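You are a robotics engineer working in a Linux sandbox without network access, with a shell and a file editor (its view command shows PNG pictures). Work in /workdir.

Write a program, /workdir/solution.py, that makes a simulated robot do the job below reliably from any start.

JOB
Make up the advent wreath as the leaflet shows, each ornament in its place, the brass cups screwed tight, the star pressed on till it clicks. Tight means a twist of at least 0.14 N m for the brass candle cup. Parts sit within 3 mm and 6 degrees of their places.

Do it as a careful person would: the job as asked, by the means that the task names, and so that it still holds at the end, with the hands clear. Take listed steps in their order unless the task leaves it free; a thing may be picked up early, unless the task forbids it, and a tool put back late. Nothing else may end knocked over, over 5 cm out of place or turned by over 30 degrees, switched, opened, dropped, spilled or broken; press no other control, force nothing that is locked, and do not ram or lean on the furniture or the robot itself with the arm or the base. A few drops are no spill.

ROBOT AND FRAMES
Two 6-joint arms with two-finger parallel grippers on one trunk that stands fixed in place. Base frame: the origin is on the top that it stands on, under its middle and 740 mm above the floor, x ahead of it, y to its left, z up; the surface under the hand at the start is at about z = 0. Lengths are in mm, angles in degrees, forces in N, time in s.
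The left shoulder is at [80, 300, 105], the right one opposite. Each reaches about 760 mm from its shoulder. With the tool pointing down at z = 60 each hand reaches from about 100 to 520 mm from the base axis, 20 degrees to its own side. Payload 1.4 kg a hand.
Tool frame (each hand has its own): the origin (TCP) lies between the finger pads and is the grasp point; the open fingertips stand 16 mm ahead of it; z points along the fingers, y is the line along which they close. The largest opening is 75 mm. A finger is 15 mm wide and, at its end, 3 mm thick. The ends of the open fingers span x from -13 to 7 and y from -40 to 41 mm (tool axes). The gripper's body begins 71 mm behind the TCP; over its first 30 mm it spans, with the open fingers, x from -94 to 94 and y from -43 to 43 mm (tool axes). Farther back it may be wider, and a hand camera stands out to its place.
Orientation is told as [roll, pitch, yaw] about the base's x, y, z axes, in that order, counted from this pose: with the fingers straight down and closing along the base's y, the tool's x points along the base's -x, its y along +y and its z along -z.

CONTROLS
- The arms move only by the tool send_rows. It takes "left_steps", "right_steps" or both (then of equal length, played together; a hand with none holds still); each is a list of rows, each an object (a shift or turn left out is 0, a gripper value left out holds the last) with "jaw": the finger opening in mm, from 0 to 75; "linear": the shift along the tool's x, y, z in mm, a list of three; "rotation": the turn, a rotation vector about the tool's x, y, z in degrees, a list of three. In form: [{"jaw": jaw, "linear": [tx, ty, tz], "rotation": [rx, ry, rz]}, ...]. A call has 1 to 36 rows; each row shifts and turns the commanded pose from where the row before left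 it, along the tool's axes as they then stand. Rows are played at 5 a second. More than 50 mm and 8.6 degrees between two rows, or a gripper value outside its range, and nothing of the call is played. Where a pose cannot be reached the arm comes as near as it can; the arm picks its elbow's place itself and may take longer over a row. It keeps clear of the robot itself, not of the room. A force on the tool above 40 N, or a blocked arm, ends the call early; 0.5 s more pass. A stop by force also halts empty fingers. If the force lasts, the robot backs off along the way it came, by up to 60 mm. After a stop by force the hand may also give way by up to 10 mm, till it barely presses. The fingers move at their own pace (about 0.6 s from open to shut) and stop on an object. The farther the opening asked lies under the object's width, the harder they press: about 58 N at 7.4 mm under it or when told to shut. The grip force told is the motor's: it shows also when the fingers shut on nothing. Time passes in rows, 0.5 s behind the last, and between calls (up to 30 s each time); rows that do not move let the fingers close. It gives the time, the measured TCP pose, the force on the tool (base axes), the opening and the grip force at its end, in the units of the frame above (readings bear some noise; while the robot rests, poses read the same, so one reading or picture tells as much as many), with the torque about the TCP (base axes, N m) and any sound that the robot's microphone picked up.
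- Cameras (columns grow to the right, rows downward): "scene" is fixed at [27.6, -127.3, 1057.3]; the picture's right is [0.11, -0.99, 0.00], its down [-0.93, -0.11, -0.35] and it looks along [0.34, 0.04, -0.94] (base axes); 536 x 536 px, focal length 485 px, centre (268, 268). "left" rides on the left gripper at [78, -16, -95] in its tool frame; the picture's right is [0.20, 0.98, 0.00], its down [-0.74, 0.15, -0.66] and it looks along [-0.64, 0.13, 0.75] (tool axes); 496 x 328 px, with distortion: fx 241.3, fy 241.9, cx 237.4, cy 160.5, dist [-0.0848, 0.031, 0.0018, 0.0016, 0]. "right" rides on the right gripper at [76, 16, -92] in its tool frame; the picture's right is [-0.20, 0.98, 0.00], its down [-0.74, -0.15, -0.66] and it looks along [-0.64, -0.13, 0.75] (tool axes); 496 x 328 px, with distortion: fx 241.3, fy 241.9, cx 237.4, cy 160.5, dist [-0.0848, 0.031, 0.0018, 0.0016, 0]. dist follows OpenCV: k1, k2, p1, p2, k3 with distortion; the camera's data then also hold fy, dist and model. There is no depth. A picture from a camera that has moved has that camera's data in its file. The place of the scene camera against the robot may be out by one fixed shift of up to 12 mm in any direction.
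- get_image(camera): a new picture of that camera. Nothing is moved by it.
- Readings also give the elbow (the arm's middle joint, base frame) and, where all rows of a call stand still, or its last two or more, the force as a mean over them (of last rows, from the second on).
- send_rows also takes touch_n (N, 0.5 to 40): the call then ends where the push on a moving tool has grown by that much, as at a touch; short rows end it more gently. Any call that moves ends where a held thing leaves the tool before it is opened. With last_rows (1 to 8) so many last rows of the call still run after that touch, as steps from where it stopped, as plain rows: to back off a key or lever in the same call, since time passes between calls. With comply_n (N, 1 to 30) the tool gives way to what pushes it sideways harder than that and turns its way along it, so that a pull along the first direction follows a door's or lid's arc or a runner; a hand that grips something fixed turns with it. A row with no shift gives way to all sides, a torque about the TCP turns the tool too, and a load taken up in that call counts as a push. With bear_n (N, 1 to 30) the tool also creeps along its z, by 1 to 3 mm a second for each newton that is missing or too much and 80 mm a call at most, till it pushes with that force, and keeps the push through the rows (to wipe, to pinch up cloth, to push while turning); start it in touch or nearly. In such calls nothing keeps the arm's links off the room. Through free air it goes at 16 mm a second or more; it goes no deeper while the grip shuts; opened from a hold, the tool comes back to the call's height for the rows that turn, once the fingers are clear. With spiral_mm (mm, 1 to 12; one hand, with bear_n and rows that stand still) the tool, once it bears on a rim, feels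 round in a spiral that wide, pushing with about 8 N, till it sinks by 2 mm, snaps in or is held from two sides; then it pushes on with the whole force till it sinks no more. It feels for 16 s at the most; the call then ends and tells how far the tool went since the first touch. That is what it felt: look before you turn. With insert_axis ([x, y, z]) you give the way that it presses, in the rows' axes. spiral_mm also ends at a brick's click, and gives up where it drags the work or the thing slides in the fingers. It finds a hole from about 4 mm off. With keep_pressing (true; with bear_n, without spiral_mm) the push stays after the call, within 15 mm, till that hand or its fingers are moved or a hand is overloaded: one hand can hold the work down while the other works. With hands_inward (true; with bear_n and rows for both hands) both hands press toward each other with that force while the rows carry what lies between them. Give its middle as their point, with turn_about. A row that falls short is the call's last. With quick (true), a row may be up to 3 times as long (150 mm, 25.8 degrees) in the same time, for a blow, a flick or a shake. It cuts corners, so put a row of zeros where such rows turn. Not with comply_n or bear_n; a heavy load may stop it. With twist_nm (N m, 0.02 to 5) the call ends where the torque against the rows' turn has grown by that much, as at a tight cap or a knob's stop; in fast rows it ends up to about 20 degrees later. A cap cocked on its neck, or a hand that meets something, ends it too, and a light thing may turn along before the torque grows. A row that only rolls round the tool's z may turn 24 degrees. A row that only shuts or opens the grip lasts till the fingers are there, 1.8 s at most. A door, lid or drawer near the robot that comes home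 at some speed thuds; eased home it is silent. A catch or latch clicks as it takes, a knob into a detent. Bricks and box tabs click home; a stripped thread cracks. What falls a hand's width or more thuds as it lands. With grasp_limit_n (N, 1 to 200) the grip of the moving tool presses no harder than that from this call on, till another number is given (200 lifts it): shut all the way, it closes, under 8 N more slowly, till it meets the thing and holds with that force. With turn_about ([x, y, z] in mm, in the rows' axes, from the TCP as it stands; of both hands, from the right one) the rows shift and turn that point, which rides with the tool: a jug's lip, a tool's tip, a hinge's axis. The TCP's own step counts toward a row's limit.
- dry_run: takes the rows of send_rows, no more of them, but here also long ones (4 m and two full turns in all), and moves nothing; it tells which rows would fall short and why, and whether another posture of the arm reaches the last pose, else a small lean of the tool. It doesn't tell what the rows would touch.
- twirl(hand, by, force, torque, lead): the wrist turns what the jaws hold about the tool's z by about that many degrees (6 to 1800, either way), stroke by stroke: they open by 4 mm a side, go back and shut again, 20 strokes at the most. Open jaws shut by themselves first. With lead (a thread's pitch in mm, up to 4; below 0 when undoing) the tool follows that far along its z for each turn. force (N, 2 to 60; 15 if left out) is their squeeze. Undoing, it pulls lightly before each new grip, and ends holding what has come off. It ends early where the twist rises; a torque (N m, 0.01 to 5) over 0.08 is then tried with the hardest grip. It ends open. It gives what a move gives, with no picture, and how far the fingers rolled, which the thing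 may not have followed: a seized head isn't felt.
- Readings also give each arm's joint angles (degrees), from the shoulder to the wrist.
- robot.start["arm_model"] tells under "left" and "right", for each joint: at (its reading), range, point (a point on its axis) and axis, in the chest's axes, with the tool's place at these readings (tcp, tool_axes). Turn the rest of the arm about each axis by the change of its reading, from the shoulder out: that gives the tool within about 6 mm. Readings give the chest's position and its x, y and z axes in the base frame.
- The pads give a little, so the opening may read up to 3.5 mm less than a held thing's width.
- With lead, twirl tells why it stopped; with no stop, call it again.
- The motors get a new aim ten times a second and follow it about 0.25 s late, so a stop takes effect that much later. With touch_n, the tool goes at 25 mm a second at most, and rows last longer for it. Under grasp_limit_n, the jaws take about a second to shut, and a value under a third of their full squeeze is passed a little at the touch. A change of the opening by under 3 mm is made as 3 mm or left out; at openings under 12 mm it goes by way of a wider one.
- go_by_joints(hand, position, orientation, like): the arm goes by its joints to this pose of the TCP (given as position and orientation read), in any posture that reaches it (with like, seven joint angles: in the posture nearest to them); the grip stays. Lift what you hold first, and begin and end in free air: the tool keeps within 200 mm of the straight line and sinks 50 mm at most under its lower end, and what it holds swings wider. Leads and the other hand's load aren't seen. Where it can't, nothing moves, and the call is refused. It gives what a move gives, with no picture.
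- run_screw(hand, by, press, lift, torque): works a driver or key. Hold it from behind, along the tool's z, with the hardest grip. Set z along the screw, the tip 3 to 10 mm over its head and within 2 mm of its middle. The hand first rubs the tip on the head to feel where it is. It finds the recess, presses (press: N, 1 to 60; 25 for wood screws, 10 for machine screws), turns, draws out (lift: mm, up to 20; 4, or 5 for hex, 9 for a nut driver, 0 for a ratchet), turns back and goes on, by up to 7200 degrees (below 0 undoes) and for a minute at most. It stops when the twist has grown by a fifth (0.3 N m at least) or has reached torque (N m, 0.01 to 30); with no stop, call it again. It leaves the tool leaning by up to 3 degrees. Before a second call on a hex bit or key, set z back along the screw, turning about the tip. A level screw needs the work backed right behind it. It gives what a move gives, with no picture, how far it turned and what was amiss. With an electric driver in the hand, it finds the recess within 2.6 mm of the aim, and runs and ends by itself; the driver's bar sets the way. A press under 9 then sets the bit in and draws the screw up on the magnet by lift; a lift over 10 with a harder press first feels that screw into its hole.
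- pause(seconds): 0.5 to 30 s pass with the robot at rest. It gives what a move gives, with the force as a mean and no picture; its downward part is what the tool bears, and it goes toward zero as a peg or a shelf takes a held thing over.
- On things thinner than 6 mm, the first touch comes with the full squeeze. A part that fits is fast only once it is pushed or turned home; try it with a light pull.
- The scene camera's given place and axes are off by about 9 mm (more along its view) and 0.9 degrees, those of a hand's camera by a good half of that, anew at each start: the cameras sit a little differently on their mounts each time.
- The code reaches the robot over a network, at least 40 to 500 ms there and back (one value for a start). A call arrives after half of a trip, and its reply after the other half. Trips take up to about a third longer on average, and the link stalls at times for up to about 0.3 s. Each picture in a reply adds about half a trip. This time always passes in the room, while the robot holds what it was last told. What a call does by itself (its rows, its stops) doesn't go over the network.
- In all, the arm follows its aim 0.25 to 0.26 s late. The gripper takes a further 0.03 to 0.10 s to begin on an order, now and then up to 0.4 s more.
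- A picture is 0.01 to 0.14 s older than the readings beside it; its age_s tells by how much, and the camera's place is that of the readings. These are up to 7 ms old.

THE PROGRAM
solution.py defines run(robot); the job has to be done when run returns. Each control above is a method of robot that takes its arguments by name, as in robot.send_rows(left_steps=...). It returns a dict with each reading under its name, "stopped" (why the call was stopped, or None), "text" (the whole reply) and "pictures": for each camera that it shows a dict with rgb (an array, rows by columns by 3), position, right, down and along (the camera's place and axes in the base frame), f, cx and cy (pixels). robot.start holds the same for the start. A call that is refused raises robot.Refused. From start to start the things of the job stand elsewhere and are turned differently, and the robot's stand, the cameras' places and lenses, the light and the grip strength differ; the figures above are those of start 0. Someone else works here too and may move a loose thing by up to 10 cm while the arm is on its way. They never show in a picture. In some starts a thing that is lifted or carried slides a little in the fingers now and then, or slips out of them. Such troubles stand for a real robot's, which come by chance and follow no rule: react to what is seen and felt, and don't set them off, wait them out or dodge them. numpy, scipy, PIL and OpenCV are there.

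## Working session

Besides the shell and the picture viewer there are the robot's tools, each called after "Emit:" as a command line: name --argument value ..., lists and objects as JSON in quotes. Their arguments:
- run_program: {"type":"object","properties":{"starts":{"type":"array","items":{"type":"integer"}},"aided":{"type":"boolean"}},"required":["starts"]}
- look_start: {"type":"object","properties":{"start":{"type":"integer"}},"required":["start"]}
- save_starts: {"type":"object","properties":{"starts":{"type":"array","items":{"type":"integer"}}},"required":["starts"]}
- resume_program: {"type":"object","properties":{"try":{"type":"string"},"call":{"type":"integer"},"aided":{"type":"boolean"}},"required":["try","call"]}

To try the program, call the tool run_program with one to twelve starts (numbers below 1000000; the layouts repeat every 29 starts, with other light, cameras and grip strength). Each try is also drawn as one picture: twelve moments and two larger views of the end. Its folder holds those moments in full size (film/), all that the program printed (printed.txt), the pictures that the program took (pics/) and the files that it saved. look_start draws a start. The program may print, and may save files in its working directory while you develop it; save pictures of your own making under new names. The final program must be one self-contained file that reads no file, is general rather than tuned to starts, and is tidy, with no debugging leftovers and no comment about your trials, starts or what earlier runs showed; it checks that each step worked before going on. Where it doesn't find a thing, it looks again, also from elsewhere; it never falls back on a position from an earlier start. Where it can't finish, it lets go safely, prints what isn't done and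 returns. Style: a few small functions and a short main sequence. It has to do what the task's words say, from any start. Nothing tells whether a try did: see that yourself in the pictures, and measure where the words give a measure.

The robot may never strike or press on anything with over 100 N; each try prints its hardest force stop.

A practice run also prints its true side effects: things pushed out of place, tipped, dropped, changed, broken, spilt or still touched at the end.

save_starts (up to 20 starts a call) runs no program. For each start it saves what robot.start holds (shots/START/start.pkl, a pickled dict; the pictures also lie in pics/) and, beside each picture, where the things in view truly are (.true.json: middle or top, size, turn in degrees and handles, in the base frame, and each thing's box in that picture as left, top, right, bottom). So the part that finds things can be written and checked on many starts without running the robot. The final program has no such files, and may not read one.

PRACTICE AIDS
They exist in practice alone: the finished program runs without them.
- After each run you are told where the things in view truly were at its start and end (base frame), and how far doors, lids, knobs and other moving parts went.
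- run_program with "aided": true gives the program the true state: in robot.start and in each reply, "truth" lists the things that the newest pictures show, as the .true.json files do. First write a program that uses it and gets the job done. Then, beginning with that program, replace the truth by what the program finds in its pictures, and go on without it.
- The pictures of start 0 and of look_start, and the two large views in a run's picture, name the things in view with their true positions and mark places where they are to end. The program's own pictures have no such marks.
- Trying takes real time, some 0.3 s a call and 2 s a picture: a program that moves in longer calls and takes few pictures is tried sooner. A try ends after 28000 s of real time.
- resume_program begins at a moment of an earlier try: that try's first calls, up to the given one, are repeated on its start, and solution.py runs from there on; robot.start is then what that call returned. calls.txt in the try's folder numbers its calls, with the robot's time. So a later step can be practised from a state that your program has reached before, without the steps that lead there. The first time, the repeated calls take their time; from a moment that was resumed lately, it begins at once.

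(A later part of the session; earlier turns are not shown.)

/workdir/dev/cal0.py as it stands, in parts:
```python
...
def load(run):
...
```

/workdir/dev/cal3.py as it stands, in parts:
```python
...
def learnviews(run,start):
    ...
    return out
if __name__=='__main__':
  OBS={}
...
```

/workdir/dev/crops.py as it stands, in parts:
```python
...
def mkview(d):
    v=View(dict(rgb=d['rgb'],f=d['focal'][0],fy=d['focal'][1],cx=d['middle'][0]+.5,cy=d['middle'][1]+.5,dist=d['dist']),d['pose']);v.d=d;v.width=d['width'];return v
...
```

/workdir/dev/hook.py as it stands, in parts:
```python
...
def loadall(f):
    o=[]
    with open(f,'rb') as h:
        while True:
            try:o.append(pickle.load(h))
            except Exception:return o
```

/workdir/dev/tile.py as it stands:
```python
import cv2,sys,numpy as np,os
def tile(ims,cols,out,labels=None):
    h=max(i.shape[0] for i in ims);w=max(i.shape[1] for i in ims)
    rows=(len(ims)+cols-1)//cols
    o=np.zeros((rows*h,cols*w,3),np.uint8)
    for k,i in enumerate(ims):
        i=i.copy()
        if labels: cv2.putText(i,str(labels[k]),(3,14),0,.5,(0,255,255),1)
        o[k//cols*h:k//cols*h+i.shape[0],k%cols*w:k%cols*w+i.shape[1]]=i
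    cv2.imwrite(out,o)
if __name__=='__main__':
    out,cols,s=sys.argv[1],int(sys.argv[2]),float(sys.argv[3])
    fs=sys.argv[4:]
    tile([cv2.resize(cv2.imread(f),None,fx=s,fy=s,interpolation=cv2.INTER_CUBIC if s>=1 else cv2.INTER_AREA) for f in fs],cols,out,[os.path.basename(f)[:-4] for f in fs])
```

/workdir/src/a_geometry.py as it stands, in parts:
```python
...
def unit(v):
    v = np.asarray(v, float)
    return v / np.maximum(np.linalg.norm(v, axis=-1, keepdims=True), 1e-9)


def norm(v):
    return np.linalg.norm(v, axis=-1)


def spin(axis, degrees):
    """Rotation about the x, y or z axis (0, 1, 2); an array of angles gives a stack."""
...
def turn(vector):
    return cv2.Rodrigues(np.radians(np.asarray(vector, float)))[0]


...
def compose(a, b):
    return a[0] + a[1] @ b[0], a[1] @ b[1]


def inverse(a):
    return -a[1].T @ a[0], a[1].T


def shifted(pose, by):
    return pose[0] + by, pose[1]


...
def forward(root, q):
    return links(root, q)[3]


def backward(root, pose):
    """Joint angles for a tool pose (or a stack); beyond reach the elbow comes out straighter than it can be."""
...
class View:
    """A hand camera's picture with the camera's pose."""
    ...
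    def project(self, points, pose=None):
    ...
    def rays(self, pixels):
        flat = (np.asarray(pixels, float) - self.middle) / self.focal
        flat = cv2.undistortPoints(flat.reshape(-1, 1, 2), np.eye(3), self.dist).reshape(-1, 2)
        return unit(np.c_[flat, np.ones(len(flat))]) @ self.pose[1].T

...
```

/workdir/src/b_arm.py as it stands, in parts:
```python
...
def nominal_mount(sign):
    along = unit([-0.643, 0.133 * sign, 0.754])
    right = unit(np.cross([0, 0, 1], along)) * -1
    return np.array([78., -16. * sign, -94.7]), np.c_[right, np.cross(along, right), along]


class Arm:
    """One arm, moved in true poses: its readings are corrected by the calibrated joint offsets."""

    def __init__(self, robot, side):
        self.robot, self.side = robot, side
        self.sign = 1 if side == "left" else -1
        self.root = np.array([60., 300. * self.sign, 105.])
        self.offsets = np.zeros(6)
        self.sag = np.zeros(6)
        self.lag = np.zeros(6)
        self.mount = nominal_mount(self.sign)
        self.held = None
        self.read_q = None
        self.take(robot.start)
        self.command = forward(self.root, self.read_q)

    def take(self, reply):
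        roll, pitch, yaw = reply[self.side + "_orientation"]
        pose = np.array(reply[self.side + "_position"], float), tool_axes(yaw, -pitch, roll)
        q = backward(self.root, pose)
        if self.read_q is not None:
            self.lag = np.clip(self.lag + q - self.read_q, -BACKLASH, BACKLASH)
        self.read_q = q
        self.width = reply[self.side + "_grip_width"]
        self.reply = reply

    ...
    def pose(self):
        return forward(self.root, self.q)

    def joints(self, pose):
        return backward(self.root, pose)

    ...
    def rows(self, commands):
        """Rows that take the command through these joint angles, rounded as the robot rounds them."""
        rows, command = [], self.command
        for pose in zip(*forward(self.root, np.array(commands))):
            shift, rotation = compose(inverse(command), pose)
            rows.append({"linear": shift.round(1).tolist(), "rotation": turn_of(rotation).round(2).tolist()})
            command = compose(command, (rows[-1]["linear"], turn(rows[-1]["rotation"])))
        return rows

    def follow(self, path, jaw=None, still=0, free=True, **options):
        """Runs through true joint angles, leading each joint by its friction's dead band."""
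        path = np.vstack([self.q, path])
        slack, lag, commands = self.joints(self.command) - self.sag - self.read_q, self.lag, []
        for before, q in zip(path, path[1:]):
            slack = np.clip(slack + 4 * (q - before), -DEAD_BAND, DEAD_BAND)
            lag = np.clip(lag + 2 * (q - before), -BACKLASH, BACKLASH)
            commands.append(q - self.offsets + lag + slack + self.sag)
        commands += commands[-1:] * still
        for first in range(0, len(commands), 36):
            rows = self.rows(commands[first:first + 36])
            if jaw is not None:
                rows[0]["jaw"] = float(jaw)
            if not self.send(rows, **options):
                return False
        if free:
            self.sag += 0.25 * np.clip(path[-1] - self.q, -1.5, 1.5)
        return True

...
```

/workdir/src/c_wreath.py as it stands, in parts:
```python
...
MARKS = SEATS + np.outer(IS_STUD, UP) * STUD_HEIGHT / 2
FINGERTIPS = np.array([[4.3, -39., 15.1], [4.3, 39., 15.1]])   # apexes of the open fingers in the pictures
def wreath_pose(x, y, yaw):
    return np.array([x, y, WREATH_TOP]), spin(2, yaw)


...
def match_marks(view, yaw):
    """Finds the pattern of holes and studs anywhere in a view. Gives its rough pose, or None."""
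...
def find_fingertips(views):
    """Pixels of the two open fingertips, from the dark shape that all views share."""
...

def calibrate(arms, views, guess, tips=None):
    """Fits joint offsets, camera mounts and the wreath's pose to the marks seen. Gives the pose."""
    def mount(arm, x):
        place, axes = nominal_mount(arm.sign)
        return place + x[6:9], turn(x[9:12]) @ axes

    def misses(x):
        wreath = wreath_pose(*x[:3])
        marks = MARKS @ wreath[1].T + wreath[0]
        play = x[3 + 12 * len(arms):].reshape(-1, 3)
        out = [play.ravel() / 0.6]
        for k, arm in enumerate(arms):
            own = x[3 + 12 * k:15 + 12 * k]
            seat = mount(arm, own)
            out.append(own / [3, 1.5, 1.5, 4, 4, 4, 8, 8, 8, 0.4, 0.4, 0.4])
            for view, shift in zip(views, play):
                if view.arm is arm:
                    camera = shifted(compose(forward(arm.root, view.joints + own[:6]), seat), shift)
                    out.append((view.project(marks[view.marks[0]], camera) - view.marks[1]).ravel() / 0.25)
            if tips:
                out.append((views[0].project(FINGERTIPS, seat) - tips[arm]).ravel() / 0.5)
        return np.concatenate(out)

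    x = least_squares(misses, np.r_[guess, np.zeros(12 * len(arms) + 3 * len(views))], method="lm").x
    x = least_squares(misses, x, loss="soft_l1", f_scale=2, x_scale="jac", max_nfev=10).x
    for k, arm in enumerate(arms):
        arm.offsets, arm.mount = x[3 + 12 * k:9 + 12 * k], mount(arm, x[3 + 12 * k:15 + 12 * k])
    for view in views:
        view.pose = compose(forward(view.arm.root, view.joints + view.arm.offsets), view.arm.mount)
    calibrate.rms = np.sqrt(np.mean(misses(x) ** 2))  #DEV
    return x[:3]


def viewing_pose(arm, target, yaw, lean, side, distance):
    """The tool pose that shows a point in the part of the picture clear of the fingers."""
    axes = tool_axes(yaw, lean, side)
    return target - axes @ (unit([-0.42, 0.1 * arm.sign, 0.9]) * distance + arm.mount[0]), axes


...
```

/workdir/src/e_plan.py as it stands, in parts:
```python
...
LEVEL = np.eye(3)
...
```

```bash
cd /workdir/dev; cat > cal4.py <<'E'
from exp import *
OBS=pickle.load(open('obs.pkl','rb'))
G=dict(pitch=74.,top=35.,stud=3.,wx=8.,rx=60.,ry=300.,rz=105.,sh=20.,up=264.,fo=245.,fx=-60.,wr=74.,k2=0.,k3=0.,k4=0.,k5=0.,g1=0.,g2=0.,g3=0.,g4=0.,g5=0.,g6=0.,f=0.)
def fk(g,sign,q,own):
    q=q*(1+np.array([g['g%d'%i] for i in range(1,7)])/100)+own[:,:6] if own.ndim>1 else q
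    def chain(q):
        R=spin(2,q[:,0]);s=np.array([g['rx'],g['ry']*sign,g['rz']])+R@[g['sh'],0,0];R1=R;R=R@spin(1,q[:,1]);e=s+R@[0,0,g['up']];R=R@spin(1,q[:,2]);h=e+R@[g['fx'],0,g['fo']]
        R=R@spin(1,q[:,3]);w=h+R@[0,0,g['wr']];R4=R;R=R@spin(0,q[:,4])@spin(2,q[:,5]);return s,e,h,w,w+R@WRIST_TO_TCP,R,R1,R4
    s,e,h,w,t,R,R1,R4=chain(q);c=w+R[:,:,2]*70;out=R1[:,:,0];d=lambda a,b:((a-b)*out).sum(1)/300
    q=q+np.c_[0*q[:,0],g['k2']*(d(c,s)*.5+d(h,s)*.3+d(e,s)*.4),g['k3']*(d(c,e)*.6+d(h,e)*.4),g['k4']*d(c,h)*3,g['k5']*np.cross(c-w,-UP).__mul__(R4[:,:,0]).sum(1)/70,0*q[:,0]]
    return chain(q)[4:6]
DATA=[]
for st,(obs,W0) in OBS.items():
  for sign in(1,-1):
    Q=[];ID=[];P=[];PX=[];V=[]
    for k,o in enumerate(o for o in obs if o['side']==sign):
        for i,px in zip(*o['marks']) if 'marks' in o else []: Q.append(o['q']);ID.append(i);P.append([0,0,0]);PX.append(px)
        for p,px in o.get('pts',[]): Q.append(o['q']);ID.append(-1);P.append(p);PX.append(px)
        V=o['v']
    v=View(dict(rgb=np.zeros((328,496,3)),f=V[0][0],fy=V[0][1],cx=V[1][0]+.5,cy=V[1][1]+.5,dist=V[2]),(np.zeros(3),LEVEL))
    DATA.append((st,sign,np.array(Q),np.array(ID),np.array(P,float),v.rays(np.array(PX)),W0))
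def fit(free):
    sts=list(OBS)
    def res(x,split=False):
        g=dict(G);g.update({k:G[k]+v for k,v in zip(free,x)});x=x[len(free):];o=[];A=[];B=[]
        for n,(st,sign,Q,ID,P,ray,W0) in enumerate(DATA):
            wv=x[72+3*sts.index(st):][:3];own=x[12*n:12*n+12];o+=[own/[3,1.5,1.5,4,4,4,8,8,8,.4,.4,.4],wv/[.4,.4,.4]]
            Rw=spin(2,W0['yaw']+90+wv[2]);M=SEATS*g['pitch']/74+np.outer(IS_STUD,UP)*g['stud']
            M=(M+[g['wx'],0,0])@Rw.T+np.r_[np.array(W0['centre'][:2])+wv[:2],g['top']];X=np.where(ID[:,None]>=0,M[ID],P)
            t,R=fk(g,sign,Q,own[None]);m=nominal_mount(sign);eye=t+R@(m[0]+own[6:9]);Rc=R@turn(own[9:])@m[1]
            r=np.einsum('nij,nj->ni',Rc,unit(ray*[1,1,1+g['f']/100]));e=np.cross(X-eye,r);o.append((e/.7).ravel());A.append(e[ID>=0]);B.append(e[ID<0])
        return (np.vstack(A),np.vstack(B)) if split else np.concatenate(o)
    r=least_squares(res,np.zeros(len(free)+81),method='lm');r=least_squares(res,r.x,loss='soft_l1',f_scale=1.5,max_nfev=6,x_scale='jac');A,B=res(r.x,True)
    print('cost %.0f marks %.2f pts %.2f'%(r.cost,np.sqrt((A**2).sum(1).mean()),np.median(norm(B))),{k:round(float(G[k]+v),2) for k,v in zip(free,r.x)});return r.x[len(free):]
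if __name__=='__main__':
  base=['wx']
  for fr in([],['pitch','top','stud'],['pitch','top','stud','k2','k3','k4','k5'],['pitch','top','stud','rx','ry','rz','sh','up','fo','fx','wr'],['pitch','top','stud','g1','g2','g3','g4','g5','g6'],['pitch','top','stud','f']):
    x=fit(base+fr)
    if len(fr)in(3,7):print(x[:72].reshape(6,12))
E
time python cal4.py
```

```text
cost 1165 marks 1.37 pts 3.14 {'wx': 7.09}
cost 1101 marks 1.26 pts 3.18 {'wx': 5.89, 'pitch': 72.56, 'top': 37.96, 'stud': 2.99}
[[ 0.5   1.07 -1.06  2.01  0.36 -1.18 -1.95 -1.16  4.01 -1.   -0.43 -0.01]
 [-1.72  2.64 -3.02  4.38 -2.34 -0.16  1.08 -1.03 -5.84  0.34  0.3   0.  ]
 [ 0.59  0.47 -0.38  1.12  1.67 -0.05 -3.34  1.75  5.98 -0.45  0.03 -0.01]
 [ 0.18  0.43 -0.91  2.53  2.1  -1.56 -2.04  5.33 10.61  0.6   0.37 -0.04]
 [-1.09  1.58 -1.41 -1.45  4.09  7.61  0.57 -3.69 -2.18 -0.28 -1.09  0.07]
 [ 0.86  0.63 -0.86  1.37  2.15  0.17 -0.64  3.65  2.04  0.67 -0.36 -0.02]]
cost 1027 marks 1.20 pts 2.85 {'wx': 5.98, 'pitch': 73.15, 'top': 37.01, 'stud': 3.07, 'k2': 0.18, 'k3': 1.12, 'k4': 0.84, 'k5': 1.44}
[[ 0.47  0.63 -3.38  3.18  0.36 -0.98  0.43 -0.74 11.58 -0.84 -0.88 -0.01]
 [-1.72  1.93 -4.62  5.01 -2.29 -0.03  2.21 -0.76 -1.02  0.36  0.18  0.01]
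 [ 0.62  0.28 -3.04  2.54  1.73  0.23 -1.19  1.87 13.01 -0.34 -0.29 -0.01]
 [ 0.13 -0.32 -2.77  3.36  2.07 -1.44 -0.93  5.74 16.94  0.63  0.32 -0.04]
 [-1.03  1.26 -3.75 -0.28  4.1   7.52  2.44 -4.1   3.95 -0.28 -1.36  0.07]
 [ 0.9   0.1  -3.19  2.6   2.16  0.06  1.8   3.41  9.62  0.57 -0.82 -0.02]]
cost 482 marks 0.89 pts 1.20 {'wx': 14.05, 'pitch': 72.96, 'top': 37.42, 'stud': 3.06, 'rx': 71.76, 'ry': 296.15, 'rz': 102.0, 'sh': 17.41, 'up': 260.29, 'fo': 242.73, 'fx': -60.39, 'wr': 71.71}
cost 640 marks 1.08 pts 1.35 {'wx': 11.28, 'pitch': 72.67, 'top': 37.1, 'stud': 3.1, 'g1': -2.86, 'g2': -2.76, 'g3': -1.36, 'g4': -0.93, 'g5': -0.7, 'g6': 0.1}
cost 1100 marks 1.26 pts 3.18 {'wx': 5.86, 'pitch': 72.42, 'top': 38.01, 'stud': 2.97, 'f': 0.52}
real	0m20.924s
user	0m23.775s
sys	0m0.091s
```

```bash
cd /workdir/dev; cat > cal5.py <<'E'
from cal4 import *
def fit1(n,free,fixed={}):
    st,sign,Q,ID,P,ray,W0=DATA[n]
    def res(x,split=False):
        g=dict(G,wx=7,pitch=72.5);g.update(fixed);g.update({k:g[k]+v for k,v in zip(free,x)});pr=x[:len(free)]/15;x=x[len(free):];own=x[:12];wv=x[12:]
        Rw=spin(2,W0['yaw']+90+wv[2]);M=SEATS*g['pitch']/74+np.outer(IS_STUD,UP)*g['stud']
        M=(M+[g['wx'],0,0])@Rw.T+np.r_[np.array(W0['centre'][:2])+wv[:2],g['top']];X=np.where(ID[:,None]>=0,M[ID],P)
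        t,R=fk(g,sign,Q,own[None]);m=nominal_mount(sign);eye=t+R@(m[0]+own[6:9]);Rc=R@turn(own[9:])@m[1]
        r=np.einsum('nij,nj->ni',Rc,unit(ray*[1,1,1+g['f']/100]));e=np.cross(r,np.cross(X-eye,r))
        return e if split else np.r_[pr,own/[3,1.5,1.5,4,4,4,8,8,8,.4,.4,.4],wv/.4,e.ravel()/.7]
    r=least_squares(res,np.zeros(len(free)+15),method='lm');r=least_squares(res,r.x,loss='soft_l1',f_scale=1.5,max_nfev=6,x_scale='jac');e=res(r.x,True)
    print(st,sign,(ID<0).sum(),'cost %.0f marks %.2f pts %.2f'%(r.cost,np.sqrt((e[ID>=0]**2).sum(1).mean()),np.median(norm(e[ID<0])) if (ID<0).any() else 0),{k:round(float(v),2) for k,v in zip(free,r.x)},r.x[len(free):][:9]);return e
if __name__=='__main__':
  for fr in([],['rx','ry','rz'],['g1','g2','g3','g4','g5','g6'],['up','fo','sh'],['rx','ry','rz','g1','g2','g3','g4','g5','g6']):
    for n in(0,1,3,5): fit1(n,fr)
    print()
E
time python cal5.py
```

```text
21 1 9 cost 53 marks 0.59 pts 1.69 {} [ 0.21  0.43 -0.07  0.67  0.3  -2.59 -5.29  1.51  4.54]
21 -1 44 cost 383 marks 1.77 pts 2.43 {} [-1.56  2.08 -1.98  3.12 -2.34  0.01 -0.74 -2.35 -6.7 ]
1 -1 14 cost 222 marks 1.23 pts 4.40 {} [ 0.65  0.48 -0.54  1.94  2.07 -1.56 -3.06  2.99 10.92]
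23 -1 18 cost 74 marks 0.75 pts 1.30 {} [ 1.18  0.68 -0.43  0.95  2.1  -0.9  -2.47  2.4   0.26]

21 1 9 cost 31 marks 0.54 pts 1.30 {'rx': 1.78, 'ry': 2.36, 'rz': -4.43} [-0.13  0.05 -0.33  1.2   0.35 -2.08 -4.56  2.03  3.29]
21 -1 44 cost 123 marks 1.13 pts 0.81 {'rx': 11.71, 'ry': 5.73, 'rz': 5.03} [-0.3   1.08  0.64  2.01 -2.28 -0.01  1.38 -3.08 -8.61]
1 -1 14 cost 42 marks 0.61 pts 0.48 {'rx': 11.05, 'ry': -1.25, 'rz': -0.71} [ 0.93  0.52 -0.04  2.72  2.13 -1.85  0.26  2.62  6.44]
23 -1 18 cost 38 marks 0.60 pts 0.95 {'rx': 3.18, 'ry': -2.17, 'rz': -3.9} [ 0.76 -0.06 -0.3   1.26  2.08 -1.21 -2.09  1.65 -1.19]

21 1 9 cost 42 marks 0.52 pts 1.21 {'g1': -0.29, 'g2': -1.7, 'g3': -1.14, 'g4': -0.81, 'g5': -0.1, 'g6': 0.32} [ 0.18  0.83  0.81  1.33  0.31 -2.16 -3.56  1.35  4.46]
21 -1 44 cost 154 marks 0.87 pts 0.96 {'g1': -2.75, 'g2': -4.57, 'g3': -2.05, 'g4': -1.43, 'g5': 0.82, 'g6': -0.05} [-1.12  3.28  0.1   2.88 -2.28 -0.23  0.77 -2.75 -9.21]
1 -1 14 cost 75 marks 0.64 pts 1.31 {'g1': -2.82, 'g2': -2.75, 'g3': -0.69, 'g4': -0.06, 'g5': 0.58, 'g6': -0.2} [ 1.11  2.84 -0.76  1.78  2.08 -1.95 -0.66  2.84  2.5 ]
23 -1 18 cost 39 marks 0.60 pts 0.88 {'g1': -1.23, 'g2': -1.99, 'g3': -1.22, 'g4': -0.3, 'g5': 0.41, 'g6': 0.19} [ 1.15  0.43  1.77  0.09  2.07 -1.25 -2.18  2.05 -2.65]

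21 1 9 cost 47 marks 0.54 pts 1.35 {'up': -0.54, 'fo': -2.65, 'sh': 5.11} [ 0.1   0.16  0.17  0.84  0.31 -2.3  -3.94  1.57  5.02]
21 -1 44 cost 233 marks 1.34 pts 1.44 {'up': 3.47, 'fo': -2.9, 'sh': 11.94} [-1.38  0.78  0.23  2.73 -2.22  0.07  3.03 -3.42 -4.96]
1 -1 14 cost 144 marks 0.73 pts 2.85 {'up': 0.89, 'fo': 1.05, 'sh': 9.96} [ 0.83 -0.1  -0.19  3.2   2.2  -1.82  0.87  3.21 13.79]
23 -1 18 cost 63 marks 0.62 pts 1.22 {'up': -0.28, 'fo': -5.59, 'sh': 6.94} [ 1.24  0.24  0.03  0.81  2.15 -0.82 -1.24  2.35  1.41]

21 1 9 cost 21 marks 0.49 pts 0.71 {'rx': 5.61, 'ry': 1.18, 'rz': -5.47, 'g1': 1.09, 'g2': 0.52, 'g3': -0.79, 'g4': -1.36, 'g5': -0.29, 'g6': 0.29} [ 0.05 -0.66  0.63  2.73  0.32 -1.91 -4.42  2.25  4.47]
21 -1 44 cost 88 marks 0.84 pts 0.90 {'rx': 13.09, 'ry': 4.65, 'rz': 4.47, 'g1': 0.28, 'g2': -1.68, 'g3': -1.81, 'g4': -0.98, 'g5': 0.36, 'g6': 0.4} [-0.47  0.71  3.21  2.01 -2.31  0.05  1.96 -3.17 -7.99]
1 -1 14 cost 34 marks 0.55 pts 0.51 {'rx': 14.39, 'ry': -1.99, 'rz': 0.08, 'g1': 0.8, 'g2': 0.11, 'g3': -1.24, 'g4': -0.96, 'g5': 0.07, 'g6': 0.15} [ 0.79 -0.91  2.96  2.39  2.14 -1.66 -0.45  2.34  6.6 ]
23 -1 18 cost 28 marks 0.52 pts 0.69 {'rx': 4.48, 'ry': -2.34, 'rz': -2.94, 'g1': 0.23, 'g2': -0.03, 'g3': -0.59, 'g4': 0.23, 'g5': 0.49, 'g6': 0.45} [ 0.74 -0.33  1.39  0.35  2.12 -1.25 -2.76  1.69 -3.87]

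real	0m2.676s
user	0m2.719s
sys	0m0.094s
```

```bash
cd /workdir/dev; python - <<'E'
s=open('cal4.py').read()
s=s.replace("def fit(free):","def fit(free,use=(0,1,3,5)):").replace("wv=x[72+3*sts.index(st):][:3];","wv=x[72+3*sts.index(st):][:3];bs=x[81+3*n:][:3];o.append(bs/7);").replace("eye=t+R@","eye=bs+t+R@").replace("len(free)+81","len(free)+99")
s=s[:s.index("if __name__")]+'''if __name__=='__main__':
  G['wx']=7.
  for fr in([],['pitch','top','stud'],['pitch','top','stud','k2','k3','k4','k5'],['pitch','top','stud','up','fo','fx','wr','sh'],['pitch','top','stud','g1','g2','g3','g4','g5','g6']):
    x=fit(fr)
    if len(fr)in(3,):print(np.c_[x[:72].reshape(6,12),x[81:].reshape(6,3)])
'''
open('cal4.py','w').write(s)
E
time python cal4.py
```

```text
cost 208 marks 0.64 pts 0.64 {}
cost 199 marks 0.62 pts 0.65 {'pitch': 73.96, 'top': 36.02, 'stud': 3.18}
[[ -0.33  -0.14   0.21   0.68   0.36  -2.35  -1.91   1.71  -0.38  -0.31  -0.03  -0.03   2.42   3.74  -1.96]
 [ -0.28   0.54   0.47   2.25  -2.3    0.08   3.4   -2.89  -9.16  -0.17   0.32   0.02  11.67  -5.82   2.19]
 [  0.57   0.23  -0.96   1.22   1.66  -0.43  -2.55   1.78   3.04  -0.34   0.27  -0.01  -0.88   1.86  -5.07]
 [  0.9    0.13  -0.24   3.05   2.08  -1.49   2.38   3.02   2.15  -0.07  -0.17  -0.03  11.59   1.36  -3.28]
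 [  1.8    0.19   0.78  -4.58   3.91   8.77  -3.54  -3.88  -1.9   -0.24   0.5    0.07 -25.4   -1.24   2.92]
 [  0.93  -0.24  -0.17   1.17   2.07  -1.15   1.01   2.17  -3.33   0.14  -0.27  -0.02   3.68   1.42  -3.08]]
cost 192 marks 0.62 pts 0.64 {'pitch': 73.97, 'top': 35.98, 'stud': 3.17, 'k2': 0.27, 'k3': 0.47, 'k4': 0.19, 'k5': 0.34}
cost 194 marks 0.62 pts 0.65 {'pitch': 73.81, 'top': 35.92, 'stud': 3.17, 'up': 263.08, 'fo': 243.96, 'fx': -60.14, 'wr': 72.61, 'sh': 20.36}
cost 187 marks 0.61 pts 0.61 {'pitch': 73.81, 'top': 35.95, 'stud': 3.17, 'g1': 0.32, 'g2': 0.12, 'g3': -0.32, 'g4': -0.48, 'g5': -0.22, 'g6': 0.24}
real	0m15.987s
user	0m17.749s
sys	0m0.071s
```

```bash
cd /workdir; python - <<'E'
s=open('src/b_arm.py').read()
s=s.replace("""        self.root = np.array([60., 300. * self.sign, 105.])
""","""        self.root = self.read_root = np.array([60., 300. * self.sign, 105.])
""").replace("q = backward(self.root, pose)\n        if self.read_q","q = backward(self.read_root, pose)\n        if self.read_q").replace("forward(self.root, self.read_q)","forward(self.read_root, self.read_q)").replace("zip(*forward(self.root, np.array(commands)))","zip(*forward(self.read_root, np.array(commands)))").replace("self.joints(self.command)","backward(self.read_root, self.command)").replace("its readings are corrected by the calibrated joint offsets","its readings are corrected by calibrated joint offsets and root")
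open('src/b_arm.py','w').write(s)
s=open('src/c_wreath.py').read()
a=s.index('def calibrate');b=s.index('def viewing_pose')
s=s[:a]+'''def calibrate(arms, views, guess, tips=None):
    """Fits the arms' joint offsets, camera mounts and roots, and the wreath, to the marks seen. Gives x, y, yaw."""
    def model(arm, own):
        place, axes = nominal_mount(arm.sign)
        return own[:6], (place + own[6:9], turn(own[9:12]) @ axes), arm.read_root + own[12:]

    def misses(x):
        wreath = wreath_pose(*x[:3])
        marks = MARKS @ wreath[1].T + wreath[0]
        owns, play = x[3:3 + 15 * len(arms)].reshape(-1, 15), x[3 + 15 * len(arms):].reshape(-1, 3)
        out = [play.ravel() / 0.6, (owns / [2, 1, 1, 4, 4, 4, 6, 6, 6, 0.4, 0.4, 0.4, 9, 7, 5]).ravel()]
        for arm, own in zip(arms, owns):
            offsets, mount, root = model(arm, own)
            for view, shift in zip(views, play):
                if view.arm is arm:
                    camera = shifted(compose(forward(root, view.joints + offsets), mount), shift)
                    out.append((view.project(marks[view.marks[0]], camera) - view.marks[1]).ravel() / 0.25)
            if tips:
                out.append((views[0].project(FINGERTIPS, mount) - tips[arm]).ravel() / 0.5)
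        return np.concatenate(out)

    x = least_squares(misses, np.r_[guess, np.zeros(15 * len(arms) + 3 * len(views))], method="lm").x
    x = least_squares(misses, x, loss="soft_l1", f_scale=2, x_scale="jac", max_nfev=10).x
    for arm, own in zip(arms, x[3:3 + 15 * len(arms)].reshape(-1, 15)):
        arm.offsets, arm.mount, arm.root = model(arm, own)
    for view in views:
        view.pose = compose(forward(view.arm.root, view.joints + view.arm.offsets), view.arm.mount)
    calibrate.rms = np.sqrt(np.mean(misses(x) ** 2))  #DEV
    return x[:3]


'''+s[b:]
open('src/c_wreath.py','w').write(s)
E
cd dev; cat > cal6.py <<'E'
from cal3 import *
OBS=pickle.load(open('obs.pkl','rb'))
for start in(21,1,23):
    vs=[v for v in learnviews(f'006_start{start}',start) if match_marks(v,0)];arms=[vs[0].arm,vs[-1].arm];obs,W0=OBS[start]
    x=calibrate(arms,vs,[*W0['centre'][:2],0]);tips={a:find_fingertips([v for v in vs if v.arm is a]) for a in arms};x=calibrate(arms,vs,x,tips)
    Rw=spin(2,W0['yaw']+90);Tw=(np.r_[W0['centre'][:2],35]+Rw@[7,0,0],Rw);print(start,x,Tw[0],W0['yaw']+90,calibrate.rms);M=compose(wreath_pose(*x),inverse(Tw))
    for a in arms:
        print('  ',a.offsets,a.mount[0]-nominal_mount(a.sign)[0],a.root-a.read_root);E=[]
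        for o in obs:
            if o['side']==a.sign:
                for p,px in o.get('pts',[]):
                    v=[v for v in vs if v.arm is a][0];v.pose=compose(forward(a.root,o['q']+a.offsets),a.mount);r=v.rays([px])[0];X=M[0]+M[1]@p;E.append(np.cross(r,np.cross(X-v.pose[0],r)))
        if E: print('      pts mean',np.mean(E,0),'sd',np.std(E,0))
E
python cal6.py
```

```text
21 [304.93  42.04   0.24] [302.  43.  35.] 0.0 0.7116791114036282
   [ 0.55  0.42 -0.58  1.16 -0.14 -1.32] [-2.29  3.6   0.73] [-2.03 -1.66 -1.77]
      pts mean [ 6.89 -1.42 -1.94] sd [0.96 1.69 2.49]
   [-1.68  0.24  0.87  2.02 -1.45 -0.95] [ 3.98 -4.1  -8.03] [2.03 1.66 0.66]
      pts mean [9.06 4.37 3.22] sd [3.46 4.02 3.3 ]
1 [368.62  38.63  -0.59] [365.  44.  35.] 0.0 0.7111582525722739
   [ 0.56  0.12 -0.34  0.64  1.19 -0.1 ] [-2.45  3.85  4.88] [-0.35 -4.87 -1.78]
      pts mean [ 8.54 -1.62  2.21] sd [0. 0. 0.]
   [-0.72  0.16  0.31  2.27  2.79 -2.46] [1.57 1.51 2.96] [ 0.35  4.87 -0.82]
      pts mean [8.18 1.78 2.32] sd [2.8  3.12 3.02]
23 [ 286.54 -109.31    3.65] [ 274.96 -101.27   35.  ] 6.0 0.6727179456340346
   [-0.05  0.46  0.19 -3.98  3.22  9.3 ] [-1.58 -3.24 -0.84] [-3.48 -4.78  2.22]
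   [-1.97 -0.2  -0.29  1.15  2.35 -1.84] [-0.31  1.92 -2.59] [ 3.48  4.78 -2.61]
      pts mean [ 2.86  1.31 -0.26] sd [1.42 0.76 1.68]
```

```bash
cd /workdir/dev; cat > hm0.py <<'E'
from crops import *
FINGER=np.array([(16.5,-3,3),(-1,-16,5),(-13,-25.5,7.5),(-49,-55,23),(-71,-76,24)])
def pieces(jaw):
    out=[np.array(list(itertools.product((-94,8),(-50,50),(-71,-90))),float)]
    for s in(-1,1):
        for a in zip(FINGER,FINGER[1:]): out.append(np.array([(x,s*(jaw/2+y),z) for z,f,t in a for x in(f,6.5) for y in(0,t)]))
    return out
ims=[]
for run,i in(('007_start21',0),('007_start21',3),('012_start21',13),('006_start23',2)):
    d=loadall(f'../runs/{run}/views.pkl')[i];v=mkview(d);im=cv2.resize(np.clip((d['rgb'][:,:,::-1]/255.)**.6*255,0,255).astype(np.uint8),None,fx=2,fy=2,interpolation=cv2.INTER_CUBIC);m=np.zeros(im.shape[:2],np.uint8)
    for p in pieces(d['width']): cv2.fillConvexPoly(m,cv2.convexHull(np.round((v.project(p,d['mount'])+.5)*2-.5).astype(np.int32)),1)
    cv2.drawContours(im,cv2.findContours(m,cv2.RETR_LIST,1)[0],-1,(0,255,255),1);ims.append(im[656:200:-1,::-1].copy())
tile(ims,2,'/workdir/view/a.png')
E
python hm0.py
```

```text
(no output)
```

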